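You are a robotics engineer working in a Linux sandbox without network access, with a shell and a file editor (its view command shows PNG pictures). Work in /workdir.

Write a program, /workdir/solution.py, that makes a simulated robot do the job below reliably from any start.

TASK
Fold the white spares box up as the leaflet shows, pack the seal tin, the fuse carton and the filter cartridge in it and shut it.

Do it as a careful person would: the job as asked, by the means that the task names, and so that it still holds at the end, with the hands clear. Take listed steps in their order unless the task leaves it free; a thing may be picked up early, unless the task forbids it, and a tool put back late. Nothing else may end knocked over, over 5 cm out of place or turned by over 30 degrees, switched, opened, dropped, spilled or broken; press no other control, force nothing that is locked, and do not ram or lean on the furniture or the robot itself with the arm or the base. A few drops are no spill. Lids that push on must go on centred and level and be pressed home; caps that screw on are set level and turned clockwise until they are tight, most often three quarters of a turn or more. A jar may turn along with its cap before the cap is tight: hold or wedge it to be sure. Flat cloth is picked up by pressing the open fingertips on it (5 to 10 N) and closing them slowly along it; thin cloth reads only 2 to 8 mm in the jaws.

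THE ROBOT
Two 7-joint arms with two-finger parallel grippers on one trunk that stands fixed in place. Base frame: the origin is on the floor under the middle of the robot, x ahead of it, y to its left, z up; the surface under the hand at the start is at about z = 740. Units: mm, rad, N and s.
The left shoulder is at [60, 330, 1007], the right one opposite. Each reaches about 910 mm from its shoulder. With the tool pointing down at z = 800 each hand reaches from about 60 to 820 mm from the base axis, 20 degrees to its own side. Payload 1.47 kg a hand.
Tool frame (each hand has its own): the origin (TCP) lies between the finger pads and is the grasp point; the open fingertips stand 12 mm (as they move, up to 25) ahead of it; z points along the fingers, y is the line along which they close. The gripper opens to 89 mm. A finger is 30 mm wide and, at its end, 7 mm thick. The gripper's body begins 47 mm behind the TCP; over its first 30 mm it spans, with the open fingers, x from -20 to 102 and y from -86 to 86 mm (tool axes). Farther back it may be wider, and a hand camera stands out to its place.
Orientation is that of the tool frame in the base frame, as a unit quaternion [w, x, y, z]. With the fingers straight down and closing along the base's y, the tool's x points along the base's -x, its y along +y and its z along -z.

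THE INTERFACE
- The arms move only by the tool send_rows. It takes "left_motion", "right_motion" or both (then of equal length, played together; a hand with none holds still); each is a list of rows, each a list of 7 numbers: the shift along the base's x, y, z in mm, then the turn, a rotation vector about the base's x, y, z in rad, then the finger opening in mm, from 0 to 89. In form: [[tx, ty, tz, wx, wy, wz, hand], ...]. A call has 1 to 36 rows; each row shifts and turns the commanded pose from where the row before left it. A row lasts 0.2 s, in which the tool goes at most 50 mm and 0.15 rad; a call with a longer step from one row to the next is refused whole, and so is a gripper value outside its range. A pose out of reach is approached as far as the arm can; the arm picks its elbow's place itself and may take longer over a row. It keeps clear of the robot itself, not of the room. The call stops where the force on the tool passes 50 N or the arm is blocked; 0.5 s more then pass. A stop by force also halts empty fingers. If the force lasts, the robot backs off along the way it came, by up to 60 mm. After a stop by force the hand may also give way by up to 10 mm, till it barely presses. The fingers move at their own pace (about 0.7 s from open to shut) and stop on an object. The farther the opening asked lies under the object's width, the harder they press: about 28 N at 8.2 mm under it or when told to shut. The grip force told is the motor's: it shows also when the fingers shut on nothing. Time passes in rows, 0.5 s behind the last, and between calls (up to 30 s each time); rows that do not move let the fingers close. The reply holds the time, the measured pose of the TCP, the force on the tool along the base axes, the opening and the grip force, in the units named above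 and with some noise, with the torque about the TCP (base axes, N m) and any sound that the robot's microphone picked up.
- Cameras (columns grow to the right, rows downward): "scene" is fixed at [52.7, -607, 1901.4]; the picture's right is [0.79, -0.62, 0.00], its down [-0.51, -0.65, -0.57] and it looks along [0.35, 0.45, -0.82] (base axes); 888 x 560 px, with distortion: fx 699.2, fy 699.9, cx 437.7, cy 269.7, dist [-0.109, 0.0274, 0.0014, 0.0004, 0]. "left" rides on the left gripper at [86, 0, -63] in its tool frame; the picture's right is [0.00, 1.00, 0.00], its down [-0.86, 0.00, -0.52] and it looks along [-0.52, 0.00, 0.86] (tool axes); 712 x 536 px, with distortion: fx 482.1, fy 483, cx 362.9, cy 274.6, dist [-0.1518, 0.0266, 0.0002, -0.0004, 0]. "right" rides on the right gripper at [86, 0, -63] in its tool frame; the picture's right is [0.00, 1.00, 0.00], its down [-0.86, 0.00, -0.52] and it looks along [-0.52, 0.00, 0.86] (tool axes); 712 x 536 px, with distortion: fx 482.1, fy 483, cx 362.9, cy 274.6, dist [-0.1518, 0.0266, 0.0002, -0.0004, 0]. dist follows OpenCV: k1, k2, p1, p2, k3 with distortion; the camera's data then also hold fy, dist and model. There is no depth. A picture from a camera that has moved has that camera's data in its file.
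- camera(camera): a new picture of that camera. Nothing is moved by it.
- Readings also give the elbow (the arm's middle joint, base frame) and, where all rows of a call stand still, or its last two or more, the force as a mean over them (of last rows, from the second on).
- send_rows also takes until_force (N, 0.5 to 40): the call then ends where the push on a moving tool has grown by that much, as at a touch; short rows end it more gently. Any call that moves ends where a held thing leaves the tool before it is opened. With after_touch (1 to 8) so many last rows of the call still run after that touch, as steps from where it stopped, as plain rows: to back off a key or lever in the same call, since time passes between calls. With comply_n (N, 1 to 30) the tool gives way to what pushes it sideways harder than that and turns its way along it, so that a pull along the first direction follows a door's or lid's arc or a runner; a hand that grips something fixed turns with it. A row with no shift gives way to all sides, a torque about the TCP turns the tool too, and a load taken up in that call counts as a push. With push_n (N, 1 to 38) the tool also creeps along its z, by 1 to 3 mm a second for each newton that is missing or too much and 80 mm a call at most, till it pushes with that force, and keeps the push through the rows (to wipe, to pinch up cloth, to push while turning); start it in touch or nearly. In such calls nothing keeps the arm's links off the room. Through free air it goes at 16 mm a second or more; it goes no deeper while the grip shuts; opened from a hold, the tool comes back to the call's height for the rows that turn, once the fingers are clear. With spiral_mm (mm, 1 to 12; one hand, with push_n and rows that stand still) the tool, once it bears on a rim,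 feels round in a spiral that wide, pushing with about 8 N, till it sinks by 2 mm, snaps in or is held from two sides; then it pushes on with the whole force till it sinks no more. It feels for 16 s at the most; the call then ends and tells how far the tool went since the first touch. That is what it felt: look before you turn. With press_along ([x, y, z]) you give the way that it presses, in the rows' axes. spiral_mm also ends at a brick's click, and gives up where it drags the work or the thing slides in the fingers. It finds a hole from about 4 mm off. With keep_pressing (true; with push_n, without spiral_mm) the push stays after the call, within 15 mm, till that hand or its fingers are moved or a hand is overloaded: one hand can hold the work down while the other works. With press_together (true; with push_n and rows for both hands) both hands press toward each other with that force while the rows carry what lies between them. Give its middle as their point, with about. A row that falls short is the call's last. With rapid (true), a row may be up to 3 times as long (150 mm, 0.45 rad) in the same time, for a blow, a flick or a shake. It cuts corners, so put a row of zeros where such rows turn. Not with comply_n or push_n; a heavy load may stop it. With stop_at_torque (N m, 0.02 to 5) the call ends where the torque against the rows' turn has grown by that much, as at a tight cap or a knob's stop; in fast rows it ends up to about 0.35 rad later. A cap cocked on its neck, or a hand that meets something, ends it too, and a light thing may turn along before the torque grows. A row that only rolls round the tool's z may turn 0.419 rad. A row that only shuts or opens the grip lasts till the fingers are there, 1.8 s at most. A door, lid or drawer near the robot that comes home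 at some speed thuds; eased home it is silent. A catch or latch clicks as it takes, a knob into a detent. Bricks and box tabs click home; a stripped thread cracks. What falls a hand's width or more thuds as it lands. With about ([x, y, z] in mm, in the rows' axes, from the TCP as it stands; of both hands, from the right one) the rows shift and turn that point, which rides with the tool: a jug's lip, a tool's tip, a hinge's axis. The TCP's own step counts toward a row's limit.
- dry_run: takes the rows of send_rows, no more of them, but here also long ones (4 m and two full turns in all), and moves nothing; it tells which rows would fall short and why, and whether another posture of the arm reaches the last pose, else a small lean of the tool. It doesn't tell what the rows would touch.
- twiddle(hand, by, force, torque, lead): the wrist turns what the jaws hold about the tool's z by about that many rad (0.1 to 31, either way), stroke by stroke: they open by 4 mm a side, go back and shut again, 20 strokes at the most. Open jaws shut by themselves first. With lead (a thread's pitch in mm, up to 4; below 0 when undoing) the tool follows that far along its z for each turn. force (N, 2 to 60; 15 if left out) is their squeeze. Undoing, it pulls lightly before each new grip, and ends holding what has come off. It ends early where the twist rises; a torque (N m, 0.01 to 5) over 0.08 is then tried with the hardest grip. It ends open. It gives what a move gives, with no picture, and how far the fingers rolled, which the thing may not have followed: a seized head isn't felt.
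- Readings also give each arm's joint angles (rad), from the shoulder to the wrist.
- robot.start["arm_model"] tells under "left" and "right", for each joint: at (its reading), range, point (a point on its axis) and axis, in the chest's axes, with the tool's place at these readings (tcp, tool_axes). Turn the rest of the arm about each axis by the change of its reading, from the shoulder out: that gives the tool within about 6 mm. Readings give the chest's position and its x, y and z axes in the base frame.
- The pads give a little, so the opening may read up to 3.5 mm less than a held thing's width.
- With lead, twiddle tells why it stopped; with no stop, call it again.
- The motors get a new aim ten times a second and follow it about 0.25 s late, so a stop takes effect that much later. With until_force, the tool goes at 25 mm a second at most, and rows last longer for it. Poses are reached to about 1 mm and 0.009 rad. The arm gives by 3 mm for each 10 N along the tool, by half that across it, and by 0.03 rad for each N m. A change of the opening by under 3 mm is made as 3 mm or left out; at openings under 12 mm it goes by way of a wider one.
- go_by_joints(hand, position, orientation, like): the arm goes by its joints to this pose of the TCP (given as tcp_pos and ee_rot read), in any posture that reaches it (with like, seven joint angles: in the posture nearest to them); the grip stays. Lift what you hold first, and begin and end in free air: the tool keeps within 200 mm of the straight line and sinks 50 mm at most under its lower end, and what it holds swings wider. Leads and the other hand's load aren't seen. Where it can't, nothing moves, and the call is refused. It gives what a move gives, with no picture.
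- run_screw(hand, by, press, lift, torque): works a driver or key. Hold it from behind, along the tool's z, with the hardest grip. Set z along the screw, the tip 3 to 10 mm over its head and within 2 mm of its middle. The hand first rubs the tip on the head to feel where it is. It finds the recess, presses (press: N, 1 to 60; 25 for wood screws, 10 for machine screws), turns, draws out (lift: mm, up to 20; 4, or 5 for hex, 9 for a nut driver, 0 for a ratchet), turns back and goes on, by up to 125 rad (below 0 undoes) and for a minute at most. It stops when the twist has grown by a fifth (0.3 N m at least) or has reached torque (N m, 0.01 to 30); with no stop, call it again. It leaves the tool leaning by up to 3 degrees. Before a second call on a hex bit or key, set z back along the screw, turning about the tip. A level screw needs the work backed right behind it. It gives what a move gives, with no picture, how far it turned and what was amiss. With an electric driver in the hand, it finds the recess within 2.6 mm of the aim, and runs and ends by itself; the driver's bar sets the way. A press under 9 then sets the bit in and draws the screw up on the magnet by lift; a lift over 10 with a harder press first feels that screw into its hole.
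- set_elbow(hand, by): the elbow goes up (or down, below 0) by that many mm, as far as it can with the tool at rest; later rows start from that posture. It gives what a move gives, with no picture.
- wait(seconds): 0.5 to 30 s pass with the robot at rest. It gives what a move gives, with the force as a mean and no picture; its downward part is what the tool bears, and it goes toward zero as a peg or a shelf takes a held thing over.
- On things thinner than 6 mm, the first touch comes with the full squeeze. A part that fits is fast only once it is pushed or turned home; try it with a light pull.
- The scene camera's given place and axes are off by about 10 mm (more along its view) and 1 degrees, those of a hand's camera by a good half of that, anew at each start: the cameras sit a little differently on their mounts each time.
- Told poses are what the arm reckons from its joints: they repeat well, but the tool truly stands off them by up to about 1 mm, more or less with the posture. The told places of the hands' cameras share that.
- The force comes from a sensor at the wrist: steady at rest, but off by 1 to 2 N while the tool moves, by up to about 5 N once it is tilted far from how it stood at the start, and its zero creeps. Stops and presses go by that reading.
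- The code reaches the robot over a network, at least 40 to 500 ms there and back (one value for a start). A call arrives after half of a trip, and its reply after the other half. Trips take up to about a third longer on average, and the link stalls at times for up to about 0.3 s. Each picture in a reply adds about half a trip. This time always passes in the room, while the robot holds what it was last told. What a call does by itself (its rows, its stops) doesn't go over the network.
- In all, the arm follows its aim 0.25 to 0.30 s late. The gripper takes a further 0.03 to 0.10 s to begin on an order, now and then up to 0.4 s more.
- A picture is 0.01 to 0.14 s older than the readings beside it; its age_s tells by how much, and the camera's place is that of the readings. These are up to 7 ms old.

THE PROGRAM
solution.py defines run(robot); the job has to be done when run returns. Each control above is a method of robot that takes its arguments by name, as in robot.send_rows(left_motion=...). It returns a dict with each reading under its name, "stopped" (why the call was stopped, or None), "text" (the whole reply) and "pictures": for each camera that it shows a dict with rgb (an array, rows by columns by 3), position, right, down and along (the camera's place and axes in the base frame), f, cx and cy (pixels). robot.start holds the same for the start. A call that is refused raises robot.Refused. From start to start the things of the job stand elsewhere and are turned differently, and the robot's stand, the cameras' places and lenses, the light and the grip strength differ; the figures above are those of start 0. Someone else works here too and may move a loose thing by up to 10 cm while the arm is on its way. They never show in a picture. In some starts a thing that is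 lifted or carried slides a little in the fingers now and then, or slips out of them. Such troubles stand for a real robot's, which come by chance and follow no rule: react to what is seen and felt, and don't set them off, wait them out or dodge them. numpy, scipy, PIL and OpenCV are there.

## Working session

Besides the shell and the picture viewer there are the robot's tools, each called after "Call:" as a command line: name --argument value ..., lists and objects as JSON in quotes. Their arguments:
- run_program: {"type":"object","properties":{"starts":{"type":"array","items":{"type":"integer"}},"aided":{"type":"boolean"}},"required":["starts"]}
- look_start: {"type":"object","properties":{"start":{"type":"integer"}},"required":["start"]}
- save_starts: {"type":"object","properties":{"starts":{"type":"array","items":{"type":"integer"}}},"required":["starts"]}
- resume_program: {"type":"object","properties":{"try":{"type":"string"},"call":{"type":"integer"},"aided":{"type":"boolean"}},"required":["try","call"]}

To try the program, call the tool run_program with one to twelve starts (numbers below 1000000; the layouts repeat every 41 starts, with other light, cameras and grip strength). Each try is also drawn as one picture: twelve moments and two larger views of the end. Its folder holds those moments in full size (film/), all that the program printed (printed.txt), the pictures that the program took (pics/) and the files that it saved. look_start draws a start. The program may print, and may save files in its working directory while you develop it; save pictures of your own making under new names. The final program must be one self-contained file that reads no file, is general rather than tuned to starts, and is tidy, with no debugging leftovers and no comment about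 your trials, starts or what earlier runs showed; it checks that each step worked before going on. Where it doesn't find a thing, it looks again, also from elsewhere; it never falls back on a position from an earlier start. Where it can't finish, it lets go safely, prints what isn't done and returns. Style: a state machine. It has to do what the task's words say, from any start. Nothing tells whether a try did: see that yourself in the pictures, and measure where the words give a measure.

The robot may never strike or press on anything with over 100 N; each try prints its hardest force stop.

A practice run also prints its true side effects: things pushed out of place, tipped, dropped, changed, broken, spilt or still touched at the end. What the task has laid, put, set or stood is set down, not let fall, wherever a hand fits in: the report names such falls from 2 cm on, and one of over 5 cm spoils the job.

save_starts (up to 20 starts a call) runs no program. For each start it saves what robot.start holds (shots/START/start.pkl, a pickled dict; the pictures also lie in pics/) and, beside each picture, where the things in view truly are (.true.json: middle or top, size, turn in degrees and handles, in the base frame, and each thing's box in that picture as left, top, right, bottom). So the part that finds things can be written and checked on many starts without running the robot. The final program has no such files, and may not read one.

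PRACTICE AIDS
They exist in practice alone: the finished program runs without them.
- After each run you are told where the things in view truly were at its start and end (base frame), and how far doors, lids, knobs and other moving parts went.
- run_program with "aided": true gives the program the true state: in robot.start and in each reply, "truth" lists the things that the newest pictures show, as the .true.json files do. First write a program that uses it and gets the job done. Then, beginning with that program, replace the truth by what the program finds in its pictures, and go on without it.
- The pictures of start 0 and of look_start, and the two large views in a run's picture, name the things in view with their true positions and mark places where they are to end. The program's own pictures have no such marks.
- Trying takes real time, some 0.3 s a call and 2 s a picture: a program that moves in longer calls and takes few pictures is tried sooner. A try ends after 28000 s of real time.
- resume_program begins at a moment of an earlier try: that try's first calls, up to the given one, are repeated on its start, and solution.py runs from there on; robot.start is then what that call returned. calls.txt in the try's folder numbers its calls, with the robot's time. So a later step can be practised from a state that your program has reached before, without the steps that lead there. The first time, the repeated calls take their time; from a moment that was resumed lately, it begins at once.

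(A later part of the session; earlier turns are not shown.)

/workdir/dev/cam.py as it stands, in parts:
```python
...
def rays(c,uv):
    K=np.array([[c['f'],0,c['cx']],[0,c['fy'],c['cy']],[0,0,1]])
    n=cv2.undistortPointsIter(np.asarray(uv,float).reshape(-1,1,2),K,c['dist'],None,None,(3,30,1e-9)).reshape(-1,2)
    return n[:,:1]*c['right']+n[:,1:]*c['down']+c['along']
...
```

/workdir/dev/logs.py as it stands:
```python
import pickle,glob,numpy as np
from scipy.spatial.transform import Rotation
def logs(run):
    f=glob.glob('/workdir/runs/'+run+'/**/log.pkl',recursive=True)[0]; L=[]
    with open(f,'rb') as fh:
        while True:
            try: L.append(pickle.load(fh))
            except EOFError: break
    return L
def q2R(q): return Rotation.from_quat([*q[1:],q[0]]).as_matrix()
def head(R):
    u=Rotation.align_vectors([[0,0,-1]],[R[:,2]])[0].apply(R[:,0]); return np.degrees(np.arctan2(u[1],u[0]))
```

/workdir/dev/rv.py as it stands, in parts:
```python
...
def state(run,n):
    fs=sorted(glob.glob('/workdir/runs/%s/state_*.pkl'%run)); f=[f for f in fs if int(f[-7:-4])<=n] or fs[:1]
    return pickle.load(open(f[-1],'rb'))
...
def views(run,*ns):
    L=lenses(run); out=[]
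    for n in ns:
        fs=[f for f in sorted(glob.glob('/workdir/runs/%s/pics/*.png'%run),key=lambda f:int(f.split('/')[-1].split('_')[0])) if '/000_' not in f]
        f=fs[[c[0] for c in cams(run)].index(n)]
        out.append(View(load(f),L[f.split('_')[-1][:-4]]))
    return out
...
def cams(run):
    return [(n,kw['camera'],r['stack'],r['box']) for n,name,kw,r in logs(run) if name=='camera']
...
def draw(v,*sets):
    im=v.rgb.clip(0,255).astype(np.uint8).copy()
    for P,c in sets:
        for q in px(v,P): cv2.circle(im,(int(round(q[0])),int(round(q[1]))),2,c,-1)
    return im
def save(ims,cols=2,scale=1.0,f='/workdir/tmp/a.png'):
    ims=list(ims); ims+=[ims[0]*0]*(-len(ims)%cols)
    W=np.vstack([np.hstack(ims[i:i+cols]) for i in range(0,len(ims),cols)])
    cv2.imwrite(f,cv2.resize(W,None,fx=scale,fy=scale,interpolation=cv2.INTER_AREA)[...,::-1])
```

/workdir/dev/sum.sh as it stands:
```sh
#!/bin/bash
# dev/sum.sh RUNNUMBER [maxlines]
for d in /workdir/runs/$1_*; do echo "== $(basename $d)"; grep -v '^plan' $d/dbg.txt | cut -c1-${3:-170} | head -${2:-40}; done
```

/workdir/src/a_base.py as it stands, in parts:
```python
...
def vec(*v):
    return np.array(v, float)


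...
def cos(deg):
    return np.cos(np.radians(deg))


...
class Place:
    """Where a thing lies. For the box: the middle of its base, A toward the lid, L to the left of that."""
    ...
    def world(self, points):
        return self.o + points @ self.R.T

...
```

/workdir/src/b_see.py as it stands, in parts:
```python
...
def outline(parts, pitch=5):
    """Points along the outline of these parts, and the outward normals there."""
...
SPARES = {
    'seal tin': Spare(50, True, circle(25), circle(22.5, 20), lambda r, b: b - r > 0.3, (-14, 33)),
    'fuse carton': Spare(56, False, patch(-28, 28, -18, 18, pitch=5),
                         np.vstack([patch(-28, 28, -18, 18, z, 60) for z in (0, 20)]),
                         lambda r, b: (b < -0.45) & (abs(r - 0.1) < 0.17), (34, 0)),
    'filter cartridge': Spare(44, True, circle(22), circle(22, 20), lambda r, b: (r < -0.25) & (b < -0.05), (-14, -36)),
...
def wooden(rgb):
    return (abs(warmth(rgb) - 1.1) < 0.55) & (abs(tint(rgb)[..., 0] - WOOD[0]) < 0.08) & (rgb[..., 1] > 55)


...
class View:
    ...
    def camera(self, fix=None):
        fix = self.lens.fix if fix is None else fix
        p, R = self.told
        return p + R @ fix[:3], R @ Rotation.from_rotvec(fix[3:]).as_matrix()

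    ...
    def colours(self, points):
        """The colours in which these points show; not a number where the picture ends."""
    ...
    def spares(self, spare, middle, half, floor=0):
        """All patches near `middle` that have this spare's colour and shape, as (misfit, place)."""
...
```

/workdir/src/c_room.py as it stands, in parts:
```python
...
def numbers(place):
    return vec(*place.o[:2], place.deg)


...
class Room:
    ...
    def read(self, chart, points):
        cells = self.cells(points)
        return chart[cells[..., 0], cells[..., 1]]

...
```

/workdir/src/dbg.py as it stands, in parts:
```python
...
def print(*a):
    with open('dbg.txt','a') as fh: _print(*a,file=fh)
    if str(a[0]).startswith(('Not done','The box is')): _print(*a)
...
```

Call:
run_program --starts '[0,1,2,4]' --aided true

```text
start 0: the program ran to its end; ended at 226 s after 107 calls; force stops 0; side effects: none; picture: runs/051_start0/film.png
truly, at the start (base frame, mm): white spares box middle [449.0, 150.0, 741.0], turned -84.0 degrees; seal tin middle [550.0, -46.0, 750.0], turned 47.0 degrees; white spares box inside top [450.0, 151.0, 743.0], turned -84.0 degrees; fuse carton middle [438.0, -118.0, 750.0], turned -50.0 degrees; filter cartridge middle [510.0, -211.0, 750.0], turned -146.0 degrees; white spares box front wall middle [357.0, 141.0, 741.0], turned to -0.0 degrees (shut 90.0, open 0.0); white spares box left side middle [438.0, 257.0, 741.0], turned to -0.0 degrees (shut 90.0, open 0.0); white spares box back wall middle [540.0, 160.0, 741.0], turned to -0.0 degrees (shut 90.0, open 0.0); white spares box wall top middle [328.0, 138.0, 741.0], turned to -0.0 degrees (shut 90.0, open 0.0); white spares box right side middle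 [460.0, 44.0, 741.0], turned to -0.0 degrees (shut 90.0, open 0.0); white spares box left front ear middle [346.0, 247.0, 741.0], turned to -0.0 degrees (shut 90.0, open 0.0); white spares box inner wall middle [300.0, 135.0, 741.0], turned to -0.0 degrees (shut 90.0, open 0.0); white spares box right front ear middle [368.0, 35.0, 741.0], turned to -0.0 degrees (shut 90.0, open 0.0); white spares box left back ear middle [529.0, 266.0, 741.0], turned to 0.0 degrees (shut 90.0, open 0.0); white spares box right back ear middle [551.0, 53.0, 741.0], turned to 0.0 degrees (shut 90.0, open 0.0); white spares box lid middle [627.0, 169.0, 741.0], turned to -0.0 degrees (shut 90.0, open 0.0)
truly, at the end (base frame, mm): white spares box middle [450.0, 151.0, 741.0], turned -84.0 degrees; seal tin middle [550.0, -46.0, 750.0], turned 47.0 degrees; white spares box inside top [452.0, 151.0, 743.0], turned -84.0 degrees; fuse carton middle [438.0, -118.0, 750.0], turned -50.0 degrees; filter cartridge middle [510.0, -211.0, 750.0], turned -146.0 degrees; knurled piston nut middle [492.0, 513.0, 872.0], turned -90.0 degrees; follower plate middle [492.0, 513.0, 858.0], turned 90.0 degrees; new seal middle [492.0, 513.0, 847.0], turned 90.0 degrees; guide ring middle [492.0, 513.0, 834.0], turned 90.0 degrees; new seal middle [492.0, 513.0, 820.0], turned 90.0 degrees; worn seal middle [422.0, 388.0, 745.0], turned 90.0 degrees; grease tub middle [232.0, -520.0, 764.0], turned -90.0 degrees; worn seal middle [512.0, 388.0, 745.0], turned 90.0 degrees; white spares box left side middle [440.0, 237.0, 767.0], turned to 78.9 degrees (shut 90.0, open 0.0); white spares box left front ear middle [376.0, 201.0, 772.0], turned to 81.1 degrees (shut 90.0, open 0.0); care caddy middle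 [412.0, -645.0, 750.0], turned -90.0 degrees
truly, parts that move: white spares box front wall turns from 90 (shut) to 0 (open) degrees: -0 at the start, -0 to -0 on the way, 0 at the end; white spares box left side turns from 90 (shut) to 0 (open) degrees: -0 at the start, -0 to 146.7 on the way, 78.9 at the end; white spares box back wall turns from 90 (shut) to 0 (open) degrees: -0 at the start, -0 to 0.1 on the way, 0 at the end; white spares box wall top turns from 90 (shut) to 0 (open) degrees: -0 at the start, -0 to -0 on the way, -0 at the end; white spares box right side turns from 90 (shut) to 0 (open) degrees: -0 at the start, -0 to 144.5 on the way, 76.8 at the end; white spares box left front ear turns from 90 (shut) to 0 (open) degrees: -0 at the start, -26.6 to 153.8 on the way, 81.1 at the end; white spares box inner wall turns from 90 (shut) to 0 (open) degrees: -0 at the start, -0 to -0 on the way, -0 at the end; white spares box right front ear turns from 90 (shut) to 0 (open) degrees: -0 at the start, -20.6 to -0 on the way, -7.4 at the end
Not done: folding the box, packing the spares, shutting the lid.

start 1: the program ran to its end; ended at 530 s after 268 calls; force stops 0; side effects: none; picture: runs/051_start1/film.png
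truly, at the start (base frame, mm): white spares box middle [456.0, 159.0, 741.0], turned -104.0 degrees; seal tin middle [355.0, -111.0, 750.0], turned -165.0 degrees; white spares box inside top [457.0, 158.0, 743.0], turned -104.0 degrees; fuse carton middle [629.0, -131.0, 750.0], turned 78.0 degrees; filter cartridge middle [553.0, -98.0, 750.0], turned -35.0 degrees; white spares box front wall middle [366.0, 181.0, 741.0], turned to -0.0 degrees (shut 90.0, open 0.0); white spares box wall top middle [338.0, 188.0, 741.0], turned to -0.0 degrees (shut 90.0, open 0.0); white spares box left front ear middle [392.0, 285.0, 741.0], turned to -0.0 degrees (shut 90.0, open 0.0); white spares box left side middle [482.0, 262.0, 741.0], turned to -0.0 degrees (shut 90.0, open 0.0); white spares box inner wall middle [310.0, 195.0, 741.0], turned to -0.0 degrees (shut 90.0, open 0.0); white spares box right front ear middle [340.0, 77.0, 741.0], turned to -0.0 degrees (shut 90.0, open 0.0); white spares box back wall middle [545.0, 136.0, 741.0], turned to -0.0 degrees (shut 90.0, open 0.0); white spares box right side middle [429.0, 55.0, 741.0], turned to -0.0 degrees (shut 90.0, open 0.0); white spares box left back ear middle [571.0, 240.0, 741.0], turned to 0.0 degrees (shut 90.0, open 0.0); white spares box right back ear middle [518.0, 32.0, 741.0], turned to 0.0 degrees (shut 90.0, open 0.0); white spares box right lid wing middle [609.0, 21.0, 741.0], turned to 0.0 degrees (shut 90.0, open 0.0)
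truly, at the end (base frame, mm): white spares box middle [462.0, 131.0, 742.0], turned -88.0 degrees; seal tin middle [355.0, -111.0, 750.0], turned -165.0 degrees; white spares box inside top [464.0, 131.0, 743.0], turned -88.0 degrees; fuse carton middle [629.0, -131.0, 750.0], turned 78.0 degrees; filter cartridge middle [553.0, -98.0, 750.0], turned -35.0 degrees; knurled piston nut middle [542.0, 563.0, 872.0], turned -90.0 degrees; follower plate middle [542.0, 563.0, 858.0], turned 90.0 degrees; new seal middle [542.0, 563.0, 847.0], turned 90.0 degrees; guide ring middle [542.0, 563.0, 834.0], turned 90.0 degrees; grease tub middle [282.0, -470.0, 764.0], turned -90.0 degrees; new seal middle [542.0, 563.0, 820.0], turned 90.0 degrees; worn seal middle [472.0, 438.0, 745.0], turned 90.0 degrees; care caddy middle [462.0, -595.0, 750.0], turned -90.0 degrees; oil bottle middle [282.0, -618.0, 785.0], turned -90.0 degrees; white spares box left side middle [459.0, 219.0, 766.0], turned to 73.9 degrees (shut 90.0, open 0.0); white spares box left front ear middle [392.0, 190.0, 774.0], turned to 80.8 degrees (shut 90.0, open 0.0)
truly, parts that move: white spares box front wall turns from 90 (shut) to 0 (open) degrees: -0 at the start, -0.1 to 90.6 on the way, 51.9 at the end; white spares box wall top turns from 90 (shut) to 0 (open) degrees: -0 at the start, -0.1 to 82.4 on the way, 21.5 at the end; white spares box left front ear turns from 90 (shut) to 0 (open) degrees: -0 at the start, -23.2 to 154.4 on the way, 80.8 at the end; white spares box left side turns from 90 (shut) to 0 (open) degrees: -0 at the start, -0 to 145.5 on the way, 73.9 at the end; white spares box inner wall turns from 90 (shut) to 0 (open) degrees: -0 at the start, -0 to 124.9 on the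 way, 71.1 at the end; white spares box right front ear turns from 90 (shut) to 0 (open) degrees: -0 at the start, -20.7 to 154.5 on the way, 80.5 at the end; white spares box back wall turns from 90 (shut) to 0 (open) degrees: -0 at the start, -5.4 to 13 on the way, -0.2 at the end; white spares box right side turns from 90 (shut) to 0 (open) degrees: -0 at the start, -0.1 to 144.5 on the way, 74.4 at the end
Not done: folding the box, packing the spares, shutting the lid.

start 2: the program ran to its end; ended at 658 s after 350 calls; force stops 0; side effects: none; picture: runs/051_start2/film.png
truly, at the start (base frame, mm): white spares box middle [550.0, 147.0, 741.0], turned -99.0 degrees; seal tin middle [473.0, -130.0, 750.0], turned -126.0 degrees; white spares box inside top [551.0, 147.0, 743.0], turned -99.0 degrees; fuse carton middle [432.0, -51.0, 750.0], turned -22.0 degrees; filter cartridge middle [560.0, -172.0, 750.0], turned -38.0 degrees; white spares box front wall middle [459.0, 161.0, 741.0], turned to -0.0 degrees (shut 90.0, open 0.0); white spares box wall top middle [430.0, 165.0, 741.0], turned to -0.0 degrees (shut 90.0, open 0.0); white spares box inner wall middle [402.0, 170.0, 741.0], turned to -0.0 degrees (shut 90.0, open 0.0); white spares box right front ear middle [442.0, 55.0, 741.0], turned to -0.0 degrees (shut 90.0, open 0.0); white spares box left front ear middle [475.0, 267.0, 741.0], turned to -0.0 degrees (shut 90.0, open 0.0); white spares box right side middle [534.0, 41.0, 741.0], turned to -0.0 degrees (shut 90.0, open 0.0); white spares box left side middle [566.0, 253.0, 741.0], turned to -0.0 degrees (shut 90.0, open 0.0); white spares box back wall middle [641.0, 133.0, 741.0], turned to -0.0 degrees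 (shut 90.0, open 0.0); white spares box right back ear middle [624.0, 27.0, 741.0], turned to 0.0 degrees (shut 90.0, open 0.0); white spares box left back ear middle [657.0, 239.0, 741.0], turned to 0.0 degrees (shut 90.0, open 0.0); worn seal middle [422.0, 388.0, 745.0], turned 90.0 degrees
truly, at the end (base frame, mm): white spares box middle [460.0, 34.0, 741.0], turned 0.0 degrees; seal tin middle [429.0, 16.0, 753.0], turned -36.0 degrees; white spares box inside top [460.0, 36.0, 743.0], turned 0.0 degrees; fuse carton middle [463.0, 53.0, 753.0], turned -18.0 degrees; filter cartridge middle [498.0, 8.0, 753.0], turned 88.0 degrees; knurled piston nut middle [492.0, 513.0, 872.0], turned -90.0 degrees; follower plate middle [492.0, 513.0, 858.0], turned 90.0 degrees; new seal middle [492.0, 513.0, 847.0], turned 90.0 degrees; guide ring middle [492.0, 513.0, 834.0], turned 90.0 degrees; white spares box lid flap middle [460.0, 223.0, 865.0], turned to 45.0 degrees (shut 90.0, open 0.0); new seal middle [492.0, 513.0, 820.0], turned 90.0 degrees; grease tub middle [232.0, -520.0, 764.0], turned -90.0 degrees; white spares box left lid wing middle [383.0, 175.0, 809.0], turned to 89.0 degrees (shut 90.0, open 0.0); white spares box lid middle [460.0, 189.0, 795.0], turned to 47.7 degrees (shut 90.0, open 0.0); care caddy middle [412.0, -645.0, 750.0], turned -90.0 degrees; white spares box right lid wing middle [537.0, 176.0, 809.0], turned to 89.6 degrees (shut 90.0, open 0.0)
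truly, parts that move: white spares box front wall turns from 90 (shut) to 0 (open) degrees: -0 at the start, -0.1 to 90.5 on the way, 89.4 at the end; white spares box wall top turns from 90 (shut) to 0 (open) degrees: -0 at the start, -0 to 97.9 on the way, 86 at the end; white spares box inner wall turns from 90 (shut) to 0 (open) degrees: -0 at the start, -0 to 109.5 on the way, 93.2 at the end; white spares box right front ear turns from 90 (shut) to 0 (open) degrees: -0 at the start, -23.7 to 155.1 on the way, 89.6 at the end; white spares box left front ear turns from 90 (shut) to 0 (open) degrees: -0 at the start, -26.1 to 153.4 on the way, 89.6 at the end; white spares box right side turns from 90 (shut) to 0 (open) degrees: -0 at the start, -0.1 to 145.7 on the way, 89 at the end; white spares box left side turns from 90 (shut) to 0 (open) degrees: -0 at the start, -0 to 146.5 on the way, 89 at the end; white spares box back wall turns from 90 (shut) to 0 (open) degrees: -0 at the start, -0.2 to 23.8 on the way, 5.2 at the end
The box is folded, packed and shut.

start 4: the program ran to its end; ended at 500 s after 285 calls; force stops 0; side effects: none; picture: runs/051_start4/film.png
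truly, at the start (base frame, mm): white spares box middle [507.0, 108.0, 741.0], turned -108.0 degrees; seal tin middle [595.0, -245.0, 750.0], turned -118.0 degrees; white spares box inside top [508.0, 108.0, 743.0], turned -108.0 degrees; fuse carton middle [344.0, -96.0, 750.0], turned 85.0 degrees; filter cartridge middle [460.0, -141.0, 750.0], turned -129.0 degrees; white spares box right front ear middle [385.0, 35.0, 741.0], turned to -0.0 degrees (shut 90.0, open 0.0); white spares box wall top middle [391.0, 146.0, 741.0], turned to -0.0 degrees (shut 90.0, open 0.0); white spares box front wall middle [419.0, 137.0, 741.0], turned to -0.0 degrees (shut 90.0, open 0.0); white spares box inner wall middle [364.0, 155.0, 741.0], turned to -0.0 degrees (shut 90.0, open 0.0); white spares box right side middle [473.0, 6.0, 741.0], turned to -0.0 degrees (shut 90.0, open 0.0); white spares box left front ear middle [452.0, 239.0, 741.0], turned to -0.0 degrees (shut 90.0, open 0.0); white spares box right back ear middle [561.0, -22.0, 741.0], turned to 0.0 degrees (shut 90.0, open 0.0); white spares box left side middle [540.0, 210.0, 741.0], turned to -0.0 degrees (shut 90.0, open 0.0); white spares box back wall middle [594.0, 80.0, 741.0], turned to -0.0 degrees (shut 90.0, open 0.0); white spares box right lid wing middle [650.0, -39.0, 741.0], turned to 0.0 degrees (shut 90.0, open 0.0); box leaflet middle [821.0, -294.0, 873.0], turned -90.0 degrees
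truly, at the end (base frame, mm): white spares box middle [485.0, 116.0, 741.0], turned -94.0 degrees; seal tin middle [476.0, 150.0, 753.0], turned -122.0 degrees; white spares box inside top [487.0, 116.0, 743.0], turned -94.0 degrees; fuse carton middle [344.0, -96.0, 750.0], turned 85.0 degrees; filter cartridge middle [460.0, -141.0, 750.0], turned -129.0 degrees; knurled piston nut middle [542.0, 463.0, 872.0], turned -90.0 degrees; follower plate middle [542.0, 463.0, 858.0], turned 90.0 degrees; new seal middle [542.0, 463.0, 847.0], turned 90.0 degrees; guide ring middle [542.0, 463.0, 834.0], turned 90.0 degrees; new seal middle [542.0, 463.0, 820.0], turned 90.0 degrees; worn seal middle [472.0, 338.0, 745.0], turned 90.0 degrees; grease tub middle [282.0, -570.0, 764.0], turned -90.0 degrees; worn seal middle [562.0, 338.0, 745.0], turned 90.0 degrees; white spares box left side middle [492.0, 198.0, 767.0], turned to 89.2 degrees (shut 90.0, open 0.0); white spares box wall top middle [422.0, 121.0, 793.0], turned to 87.9 degrees (shut 90.0, open 0.0); care caddy middle [462.0, -695.0, 750.0], turned -90.0 degrees
truly, parts that move: white spares box right front ear turns from 90 (shut) to 0 (open) degrees: -0 at the start, -22.2 to 155.1 on the way, 89.6 at the end; white spares box wall top turns from 90 (shut) to 0 (open) degrees: -0 at the start, -0 to 87.9 on the way, 87.9 at the end; white spares box front wall turns from 90 (shut) to 0 (open) degrees: -0 at the start, -0.1 to 90.5 on the way, 89.4 at the end; white spares box inner wall turns from 90 (shut) to 0 (open) degrees: -0 at the start, -0 to 109.9 on the way, 91.3 at the end; white spares box right side turns from 90 (shut) to 0 (open) degrees: -0 at the start, -0 to 145.2 on the way, 91.5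 at the end; white spares box left front ear turns from 90 (shut) to 0 (open) degrees: -0 at the start, -24.6 to 154.1 on the way, 89.6 at the end; white spares box right back ear turns from 90 (shut) to 0 (open) degrees: 0 at the start, -22.2 to 155.4 on the way, 81.5 at the end; white spares box left side turns from 90 (shut) to 0 (open) degrees: -0 at the start, -0 to 146.1 on the way, 89.2 at the end
Not done: packing the spares, shutting the lid.
```

```bash
cd /workdir && dev/sum.sh 051 45 150 | grep -v "^inspect_tray.* err -\?[0-2],-\?[0-2],"
```

```text
== 051_start0
survey #13 t31 err 0,0,0.2 @449,150,6
raise_sides #47 t102  LBE=-11 LFE=-11 LS=78 RBE=-7 RFE=-7 RS=77 @450,152,6
fold_ears #74 t157  LBE=82 LFE=81 LS=79 @450,151,6
Trouble in fold_ears: the box has moved
fold_ears #85 t182  
Trouble in fold_ears: the box has moved
fold_ears #96 t204  
Trouble in fold_ears: the box has moved
Giving up at fold_ears.
Not done: folding the box, packing the spares, shutting the lid.
== 051_start1
survey #13 t29 err 1,-0,-0.1 @456,159,-14
drag #24 t48  @473,142,-3
raise_sides #62 t116  LBE=-9 LFE=-9 LS=77 RBE=-7 RFE=-7 RS=76 @474,143,-2
fold_ears #101 t197  LBE=81 LFE=81 LS=78 RBE=80 RFE=80 RS=77 @474,142,-2
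raise_front #134 t260  FW=42 IW=14 LS=76 RFE=81 RS=75 WT=31 @476,142,-2
roll_front #164 t321  FW=51 IW=66 LBE=92 LFE=89 LS=92 RBE=92 RFE=87 RS=90 WT=46 @476,142,-3
roll_front #190 t371  BW=8 FW=78 IW=107 LBE=78 LFE=89 LS=89 lid=6 RBE=85 RFE=89 RS=92 WT=17 @458,142,-4 TILT14
inspect_tray #192 t374 err 30,-3,-1.2 BW=11 FW=61 IW=102 LBE=75 LFE=88 LS=90 lid=17 RBE=80 RFE=88 RS=90 WT=18 @447,144,-3 TILT33
Trouble in inspect_tray: the right hand cannot reach there
inspect_tray #201 t387 err 5,1,-1.0 FW=51 IW=67 LBE=79 LFE=81 LS=77 lid=2 RFE=80 RS=76 WT=29 @455,155,-1
roll_front #222 t430  FW=90 IW=121 LBE=96 LFE=90 LS=92 lid=3 RBE=97 RFE=90 RS=92 WT=57 @460,157,-2 TILT4
inspect_tray #224 t433 err 14,-1,-0.0 BW=-3 IW=118 LBE=80 LS=88 lid=9 RBE=80 RS=88 WT=44 @446,157,-2 TILT21
Trouble in inspect_tray: the right hand cannot reach there
   heard #227 thud ['back_off', 'travel']
roll_front #253 t500  BW=8 FW=77 IW=114 LBE=85 LFE=89 LS=92 lid=7 RBE=77 RFE=89 RS=90 WT=9 @447,134,1 TILT15
inspect_tray #255 t502 err 23,5,1.2 BW=4 FW=74 IW=111 LBE=81 LFE=88 LS=90 lid=8 RBE=73 RS=91 WT=10 @444,133,1 TILT19
Trouble in inspect_tray: the right hand cannot reach there
inspect_tray #265 t523 err 6,3,-1.5 FW=52 IW=71 LFE=81 LS=74 lid=2 RBE=80 RFE=80 RS=74 WT=22 @462,131,2
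Giving up at roll_front.
Not done: folding the box, packing the spares, shutting the lid.
== 051_start2
survey #13 t28 err -1,-1,0.5 @550,147,-9
drag #25 t48  @461,159,-3
drag #42 t73  @441,159,-1
raise_sides #79 t141  LBE=-10 LFE=-10 LS=77 RBE=-9 RFE=-9 RS=76 @443,161,-1
fold_ears #120 t221  LBE=80 LFE=80 LS=78 RBE=81 RFE=81 RS=77
raise_front #150 t278  FW=40 IW=6 LS=76 RS=75 WT=38 @444,160,-2
   heard #173 click, click ['press_tabs', 'press']
roll_front #176 t329  FW=90 IW=86 LBE=89 LFE=90 LS=92 RBE=90 RFE=90 RS=90 WT=94 @443,158,-1
inspect_tray #178 t332 err 5,5,0.7 LBE=86 RBE=84 @439,155,-2
Trouble in inspect_tray: the right hand cannot reach there
pack #201 t373  
pack #214 t394  
pack #227 t414  
pack #227 t414  
turn_tray #234 t431  IW=87 WT=92 @455,20,90
inspect_lid #239 t436 err 1,2,0.4 
crease #260 t476  LLW=89 LS=91 @457,20,89
Trouble in crease: the finger found no edge to bear on
inspect_lid #271 t496 err 1,2,0.3 
crease #293 t543  LF=50 RLW=90 @458,21,89
inspect_lid #300 t552 err 1,1,0.8 
raise_lid #310 t574  BW=19 IW=94 LS=89 lid=6 LF=49 RS=89 WT=86 @458,23,90
close_lid #319 t595  BW=4 FW=89 IW=93 LBE=87 lid=97 LF=67 RBE=87 RLW=89 @460,21,90
tuck_lid #328 t617  BW=7 LBE=80 lid=52 LF=45 RBE=81 RLW=90 @461,-30,90
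front 0.0 0.0 0.3918918918918919
inspect_shut #333 t623 err -2,52,-0.2 BW=6
tuck_lid #342 t646  lid=41 RBE=80 @460,34,90
front 0.7727272727272727 1.0 0.9459459459459459
inspect_shut #347 t652 err 1,1,0.5 BW=5 lid=48
The box is folded, packed and shut.
== 051_start4
survey #13 t28 err -1,-1,-0.1 @507,108,-18
drag #25 t47  @493,110,-10
drag #42 t70  @485,110,-6
raise_sides #79 t130  LBE=-9 LFE=-9 LS=77 RBE=-8 RFE=-8 RS=76 @486,111,-6
fold_ears #118 t206  LBE=80 LFE=80 LS=78 RBE=81 RFE=80 @486,110,-6
raise_front #147 t259  FW=40 IW=18 LS=75 RS=74 WT=28 @487,110,-6
   heard #170 click, click ['press_tabs', 'press']
roll_front #172 t304  FW=89 IW=91 LBE=91 LFE=90 LS=90 RBE=91 RFE=90 RS=92 WT=88 @487,112,-5
pack #194 t337  
pack #202 t351  
pack #210 t365  
pack #218 t380  
pack #226 t394  
pack #234 t408  
pack #242 t422  
pack #250 t436  
pack #258 t451  
pack #266 t465  
pack #274 t479  
pack #282 t494  
Giving up at pack.
Not done: packing the spares, shutting the lid.
```

```bash
cd /workdir && cat > tmp/t.py <<'E'
exec(open('/workdir/dev/rv.py').read())
ims=[]
run='051_start0'
for n in (73,74):
    v=views(run,n)[0]; box=Place(*[c[3] for c in cams(run) if c[0]==n][0])
    P,N=outline(('front','lid')); ins=box.world(P-N*7); rays=v.camera()[0]-ins
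    m=wooden(v.colours(ins))&(rays[:,2]>np.linalg.norm(rays,axis=1)*cos(55)); print(n,m.sum(),v.colours(ins)[m].round()[:5])
    ims.append(draw(v,(ins,(0,255,0)),(ins[m],(255,0,0))))
run='051_start4'
print([(c[0],c[1],c[2][-2:]) for c in cams(run) if 194<c[0]<204]); print(state(run,194)['spares'],state(run,202)['spares'])
for n in [c[0] for c in cams(run) if 194<c[0]<204][:4]:
    v=views(run,n)[0]
    f=list(v.spares(SPARES['fuse carton'],vec(344,-96,0),130))
    if f: m,p=min(f,key=lambda t:t[0]); print(n,round(m,2),numbers(p).round(0))
    ims.append(draw(v))
save(ims,3,0.7)
E
python tmp/t.py; python dev/log.py 051_start4 195 202
```

```text
73 0 []
74 5 [[167. 145. 119.]
 [139. 124. 103.]
 [134. 123. 105.]
 [133. 123. 105.]
 [136. 125. 106.]]
[(196, 'right', ['take', 'view']), (198, 'right', ['take', 'view']), (200, 'right', ['search', 'view']), (202, 'right', ['search', 'view'])]
{'seal tin': array([475.05454135, 150.25336512,  85.36845821]), 'fuse carton': array([346.22604785, -93.99006898,  86.        ]), 'filter cartridge': array([ 460.6787998 , -137.46090572,    0.        ])} {'seal tin': array([475.05454135, 150.25336512,  85.36845821]), 'fuse carton': array([346.59902575, -97.58213988,  84.        ]), 'filter cartridge': array([ 461.52557985, -144.29554079,    0.        ])}
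196 6.39 [338. -96.  90.]
202 1.44 [346. -97.  86.]
195 t340 take.travel |l -18,219,357 f=0,0,0 w88.3 |r -123,-221,82 f=0,-0,-0 w80.8   | 
197 t342 take.shift |r -203,-222,154 f=0,-0,-1 w88.8   | 
199 t345 search.travel |l -135,295,359 f=0,0,0 w88.3 |r 13,-235,329 f=0,0,-0 w88.8   | 
201 t351 search.travel |l -135,294,359 f=0,0,0 w88.3 |r 32,-476,329 f=0,0,-0 w88.8   | 
```

View /workdir/tmp/a.png

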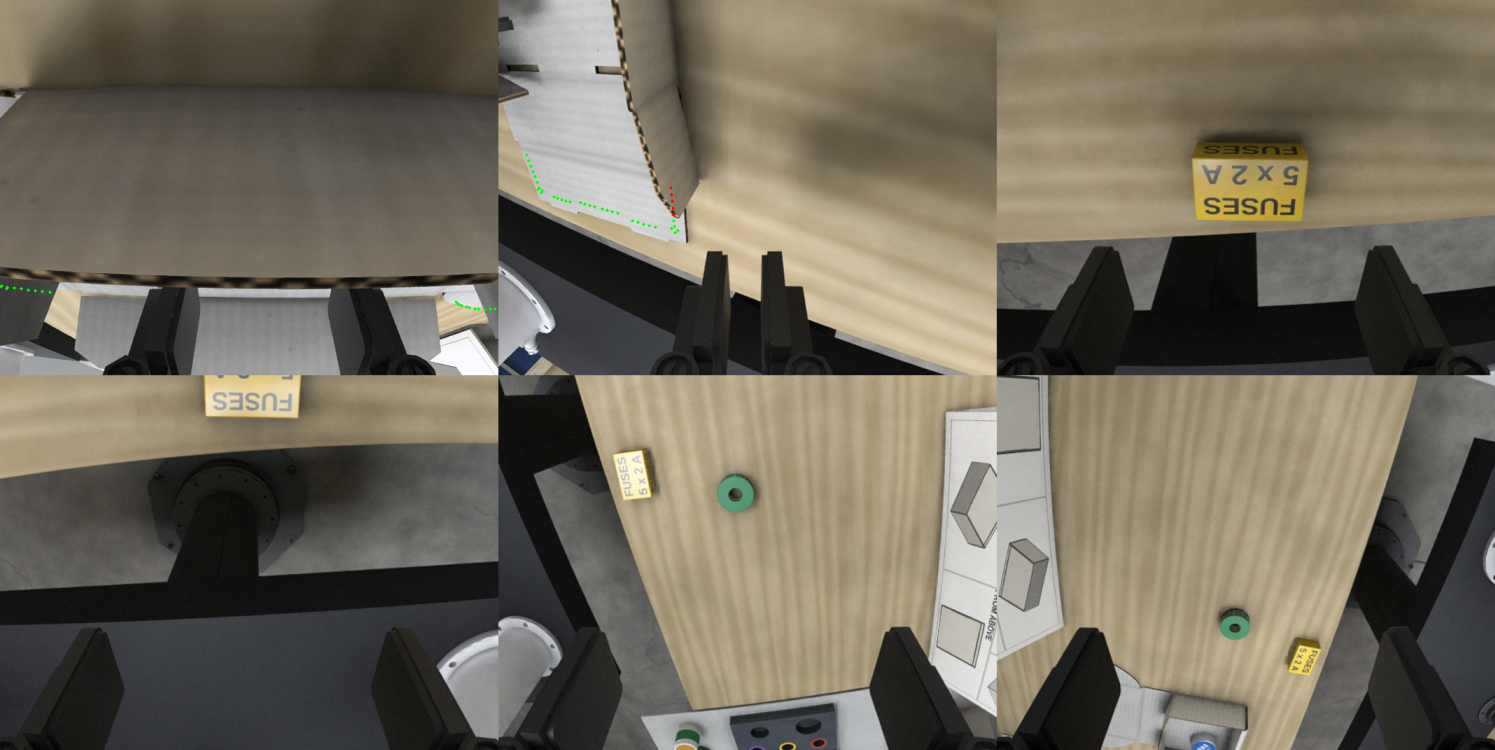

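```bash
cd /workdir && python dev/log.py 051_start1 146 164; python dev/log.py 051_start2 161 178;  python dev/log.py 051_start4 159 172; cat > tmp/t.py <<'E'
import sys; sys.path.insert(0,'/workdir/dev')
from logs import *
for n,name,kw,r in logs('051_start2'):
    if n in(177,178): print(n,{k:v for k,v in r.items() if 'reach' in k or 'joint a' in k or 'tcp' in k})
E
python tmp/t.py
```

```text
146 t287 hold_sides.press |l 69,1,44 f=1,1,8 w70.6   | FW=39 LBE=79 LFE=88 LS=92 RBE=78 RFE=87 RS=91 TILT1
147 t289 roll_front.roll_inner_wall |r -160,-0,61 f=-0,1,1 w59.0   | LBE=81 RBE=79 RFE=88 RS=92
148 t294 roll_front.roll_inner_wall |r -51,-0,54 f=-0,1,2 w62.3   | FW=90 IW=21 LBE=86 LFE=90 RBE=84 RFE=90 WT=53
149 t297 roll_front.roll_inner_wall |r -54,-0,16 f=-0,1,3 w32.4 STOP  | IW=64 LBE=88 RBE=89 RS=90 WT=82
150 t298 roll_front.roll_inner_wall |r -53,-0,16 f=-2,-0,1 w32.8   | 
151 t302 roll_front.roll_inner_wall |r -63,-0,5 f=-0,-1,0 w9.4   | IW=110 LBE=92 RBE=93 WT=70 @477,142,-3
152 t303 press_tabs.press |r -62,3,2 f=-4,-11,26 w9.7   | IW=109 LBE=93 WT=71 @477,143,-3
153 t304 press_tabs.press |r -62,3,2 f=1,1,25 w9.7   | 
154 t306 press_tabs.press |r -62,3,2 f=-2,-6,32 w9.7   | 
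155 t307 press_tabs.release |r -64,0,6 f=-1,-0,-3 w9.4   | BW=1 LBE=92 RBE=92 @475,142,-3 TILT1
156 t308 roll_front.press_tabs |r -61,0,10 f=0,1,0 w45.7   | IW=108 WT=70 @476,141,-3
157 t311 roll_front.press_tabs |r -61,0,60 f=-0,1,0 w0.0   | FW=51 IW=66 LFE=89 RFE=87 WT=47
158 t313 press_tabs.press |r -60,1,53 f=-3,-10,24 w0.0   | FW=50 IW=72 RBE=93 RFE=90 WT=50 @476,142,-3
159 t314 press_tabs.press |r -60,1,53 f=2,3,22 w0.0   | IW=73 RFE=91 WT=49
160 t315 press_tabs.press |r -60,1,53 f=-2,-4,27 w0.0   | RFE=92
161 t317 press_tabs.release |r -60,0,59 f=-0,0,0 w0.0   | FW=51 IW=67 RBE=92 RFE=87 WT=48
162 t319 press_tabs.press |r -59,1,53 f=-4,-12,29 w0.0   | FW=52 IW=74 LBE=93 RBE=93 RFE=91
163 t320 press_tabs.press |r -58,1,53 f=2,1,31 w0.0   | IW=76 RFE=93 WT=46
164 t321 press_tabs.release |r -61,0,61 f=-0,0,0 w0.0   | FW=51 IW=66 LBE=92 RBE=92 RFE=87
161 t300 roll_front.hold_sides |l 68,-0,50 f=-1,1,3 w68.0   | FW=37 LFE=81 LS=86 RBE=80 RFE=82 RS=87
162 t301 hold_sides.press |l 69,-1,45 f=-1,-0,7 w70.0   | FW=36 LBE=78 LFE=88 LS=92 RBE=79 RFE=88 RS=92 TILT1
163 t303 roll_front.roll_inner_wall |r -161,-1,61 f=0,-0,0 w61.5   | LBE=80 RBE=80
164 t307 roll_front.roll_inner_wall |r -51,0,54 f=-1,1,1 w61.5   | FW=90 IW=10 LBE=82 LFE=90 RBE=83 RFE=90 WT=63
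165 t310 roll_front.roll_inner_wall |r -53,0,18 f=1,1,3 w34.0   | IW=45 LBE=83 RBE=86 WT=98
166 t315 roll_front.roll_inner_wall |r -64,0,5 f=-3,-1,1 w9.5   | IW=110 LBE=88 RBE=89 RS=91 WT=71 @443,159,-1
167 t316 press_tabs.press |r -63,2,3 f=-6,-11,27 w9.5   | IW=104 LBE=89 RBE=90 RS=90 WT=76 @444,160,-2
168 t318 press_tabs.press |r -63,2,2 f=-1,3,25 w9.5   | 
169 t319 press_tabs.press |r -63,2,2 f=-5,-8,34 w9.5   | 
170 t320 press_tabs.release |r -63,-0,7 f=-1,-0,-4 w9.5   | BW=1 LBE=90 RBE=91 @444,158,-1 TILT2
171 t322 roll_front.press_tabs |r -62,1,10 f=-0,0,0 w44.5   | IW=102 LBE=89 RBE=90 WT=77 @443,158,-1
172 t324 roll_front.press_tabs |r -62,1,60 f=-1,0,0 w0.0   | 
173 t326 press_tabs.press |r -60,1,53 f=-3,-10,24 w0.0  click, click | IW=88 WT=91
174 t327 press_tabs.press |r -61,1,53 f=1,3,21 w0.0   | IW=86 WT=93
175 t328 press_tabs.press |r -60,1,53 f=-1,-2,27 w0.0   | WT=94
176 t329 press_tabs.release |r -62,0,59 f=-0,0,0 w0.0   | 
177 t331 travel.release |l 68,-0,43 f=0,-0,3 w70.4   | LBE=86 RBE=84 @439,155,-2
178 t332 look.travel |r -62,0,90 f=-1,0,0 w0.0   | 
159 t279 hold_sides.press |l 70,-0,44 f=-1,1,7 w70.8   | FW=37 LBE=79 LFE=88 LS=92 RBE=80 RFE=88 RS=92 TILT1
160 t281 roll_front.roll_inner_wall |r -160,-1,61 f=0,-0,-0 w59.2   | 
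161 t285 roll_front.roll_inner_wall |r -50,-0,54 f=-1,1,1 w61.9   | FW=90 IW=27 LBE=88 LFE=90 RBE=88 RFE=90 WT=48
162 t288 roll_front.roll_inner_wall |r -52,0,18 f=1,-0,3 w33.1   | FW=89 IW=64 LBE=90 LS=91 RBE=89 WT=81 @486,111,-5
163 t291 roll_front.roll_inner_wall |r -62,-0,5 f=-1,0,-0 w9.2   | FW=90 IW=110 LBE=91 LS=90 RBE=92 WT=70 @488,111,-5
164 t293 press_tabs.press |r -61,2,4 f=-5,-12,30 w9.2   | IW=109 LBE=93 RBE=93 WT=71 @489,113,-6
165 t294 press_tabs.press |r -61,2,4 f=3,7,24 w9.2   | IW=107 RBE=92 WT=73
166 t295 press_tabs.press |r -61,2,3 f=-4,-9,34 w9.2   | IW=103 LS=91 RBE=93 WT=77
167 t296 press_tabs.release |r -63,-0,7 f=0,2,-3 w9.2   | BW=1 LBE=91 LS=90 RBE=91 WT=78 @487,111,-5 TILT1
168 t297 roll_front.press_tabs |r -61,-0,10 f=-0,-0,0 w45.1   | IW=102 WT=77
169 t300 roll_front.press_tabs |r -62,-0,58 f=0,-0,-0 w0.0   | 
170 t302 press_tabs.press |r -60,1,53 f=-2,-9,24 w0.0  click, click | IW=93 WT=86 @487,112,-5
171 t303 press_tabs.press |r -61,1,53 f=1,1,22 w0.0   | IW=91 WT=88
172 t304 press_tabs.release |r -62,0,61 f=0,-0,-0 w0.0   | FW=89
177 {'left_tcp_pos': [516.6, 158.7, 801.1], 'left_joint angles': [0.258, 0.464, 0.075, 1.89, 0.054, 1.038, 0.269], 'right_tcp_pos': [381.8, 162.2, 823.7], 'right_joint angles': [0.195, 0.885, 1.056, 1.656, -0.857, 1.124, -0.051]}
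178 {'left_tcp_pos': [516.4, 158.8, 801.1], 'left_joint angles': [0.258, 0.464, 0.073, 1.89, 0.054, 1.04, 0.269], 'right_tcp_pos': [381.3, 162.2, 855.0], 'right_joint angles': [0.182, 0.838, 1.091, 1.639, -0.81, 1.173, -0.075], 'right hand out of reach, approached as far as the arm can': 'row 1 (row 1: the arm would meet the other arm; short by 4.0 mm and 0.0 rad)'}
```

```bash
cd /workdir && python dev/log.py 051_start2 252 260; python dev/log.py 051_start2 301 328; ls runs | grep -E "^04[0-4]"
```

```text
252 t465 crease.stand_up |l 191,76,60 f=1,0,-0 w45.2   | LLW=89
253 t467 crease.travel |l 191,-102,27 f=0,0,0 w45.2   | 
254 t468 stand_up.lift_flap |l 190,-101,6 f=0,0,0 w45.2   | 
255 t470 lift_flap.touch |l 191,-101,6 f=0,0,0 w45.2 STOP  | 
256 t471 stand_up.lift_flap |l 191,-91,5 f=1,-1,3 w45.6   | 
257 t473 bear_on.shift |l 191,-86,5 f=-1,-2,3 w45.6   | 
258 t474 bear_on.shift |l 191,-81,5 f=0,-2,3 w45.6   | 
259 t475 bear_on.shift |l 191,-76,5 f=0,-1,3 w45.6   | 
260 t476 bear_on.shift |l 191,-71,6 f=0,-1,3 w45.6   | @457,20,89
301 t556 raise_lid.travel |l 213,76,62 f=0,1,-0 w29.9 |r -62,-55,70 f=1,0,0 w31.6   | 
302 t558 raise_lid.pinch_front |r -63,-55,31 f=1,0,0 w31.6   | 
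303 t560 raise_lid.pinch_front |r -63,-55,31 f=1,-0,0 w9.5   | IW=88 LF=49 RBE=80 @458,22,90 tin@426,8,13 cart@460,59,13 cart@494,10,13
304 t562 raise_lid.swing_lid |l 174,75,23 f=0,0,0 w29.9   | @458,23,90 tin@426,9,13 cart@494,11,13
305 t563 raise_lid.swing_lid |l 175,76,23 f=2,2,0 w2.7   | LLW=90 @459,22,89 tin@427,9,13 cart@461,59,13 cart@495,10,13
306 t568 raise_lid.swing_lid |l 153,75,69 f=2,3,0 w3.1   | BW=24 IW=94 LBE=82 lid=5 RS=89 WT=86 TILT1 tin@428,8,14 cart@462,58,14 cart@496,9,13
307 t570 raise_lid.swing_lid |l 153,75,69 f=0,0,0 w29.9   | BW=19 LBE=80 LLW=89 lid=6 @457,23,90 tin@426,9,15 cart@459,59,14 cart@494,11,14
308 t571 raise_lid.swing_lid |l 171,74,127 f=0,0,-0 w29.9   | LS=89 RBE=81 cart@494,10,14
309 t573 unpinch.shift |r -63,-55,31 f=1,0,0 w31.6   | @458,23,90 tin@426,9,13 cart@460,59,13 cart@494,10,13
310 t574 unpinch.shift |r -63,-55,70 f=1,0,0 w31.6   | 
311 t578 bring_lid_over.travel |l 273,-1,65 f=1,0,-0 w0.0 |r -52,1,88 f=1,1,0 w40.5   | 
312 t579 hold.shift |r -53,0,75 f=1,1,1 w40.5   | 
313 t581 hold.press |r -51,-2,63 f=-0,3,18 w41.5   | IW=93 @459,23,90 tin@427,9,13 cart@461,59,13 cart@495,11,13
314 t583 hold.press |r -51,-2,63 f=1,2,21 w41.5   | 
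315 t588 close_lid.bring_lid_over |l 54,0,160 f=1,-0,1 w0.0   | lid=76 LF=51 @460,24,90 TILT1 tin@428,9,13 cart@462,60,14 cart@496,11,13
316 t591 close_lid.bring_lid_over |l 57,-1,85 f=3,0,3 w75.5   | FW=89 LBE=95 lid=98 LF=66 RBE=95 tin@428,10,13 cart@462,60,13
317 t592 bring_lid_over.release |r -53,0,71 f=1,-0,0 w39.1 STOP  | LBE=92 RBE=92 @459,22,90 tin@427,8,13 cart@462,58,13 cart@496,10,13
318 t593 bring_lid_over.release |r -52,-4,83 f=1,1,0 w39.1   | LBE=90 RBE=90 cart@496,9,13
319 t595 close_lid.bring_lid_over |r -129,0,112 f=1,0,0 w38.8   | BW=4 LBE=87 lid=97 LF=67 RBE=87 RLW=89 @460,21,90 tin@428,7,13
320 t597 tuck_lid.tuck_in |l 39,-4,77 f=-1,5,26 w79.9   | LBE=126 LLW=99 lid=108 LF=58 RBE=124 RLW=100 @463,15,90 tin@431,0,13 cart@465,35,13 cart@500,-8,13
321 t601 tuck_lid.tuck_in |r -54,0,76 f=0,0,0 w39.1   | LLW=100 LF=56 RBE=125 cart@465,34,13
322 t603 tuck_lid.tuck_in |l 34,-5,73 f=-8,8,42 w84.3 |r -56,1,57 f=1,3,10 w40.1   | FW=90 LBE=132 LLW=104 lid=112 LF=46 RBE=132 RLW=104
323 t606 tuck_lid.tuck_in |r -98,-0,58 f=0,-0,0 w39.1   | FW=89 tin@431,1,13 cart@466,34,13
324 t608 tuck_in.shift |l 57,-1,94 f=1,1,1 w79.9   | BW=7 LLW=89 lid=72 LF=74 RBE=81 RLW=90 @461,-30,90 tin@429,-45,13 cart@463,-11,13 cart@498,-53,13
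325 t610 press_lid.travel |l 99,-1,112 f=1,1,0 w68.7 |r -65,-0,99 f=1,0,0 w39.1 STOP  | lid=62 LF=45
326 t612 press_lid.travel |l 134,-0,119 f=0,0,0 w68.7 |r -40,-0,100 f=1,-0,0 w39.1   | LBE=80 lid=52
327 t615 press_lid.touch |r -41,0,52 f=1,0,0 w38.8   | 
328 t617 press_lid.shift |r -40,1,113 f=1,1,-0 w39.1   | 
040_start0
041_start0
042_start0
043_start0
044_start0
```

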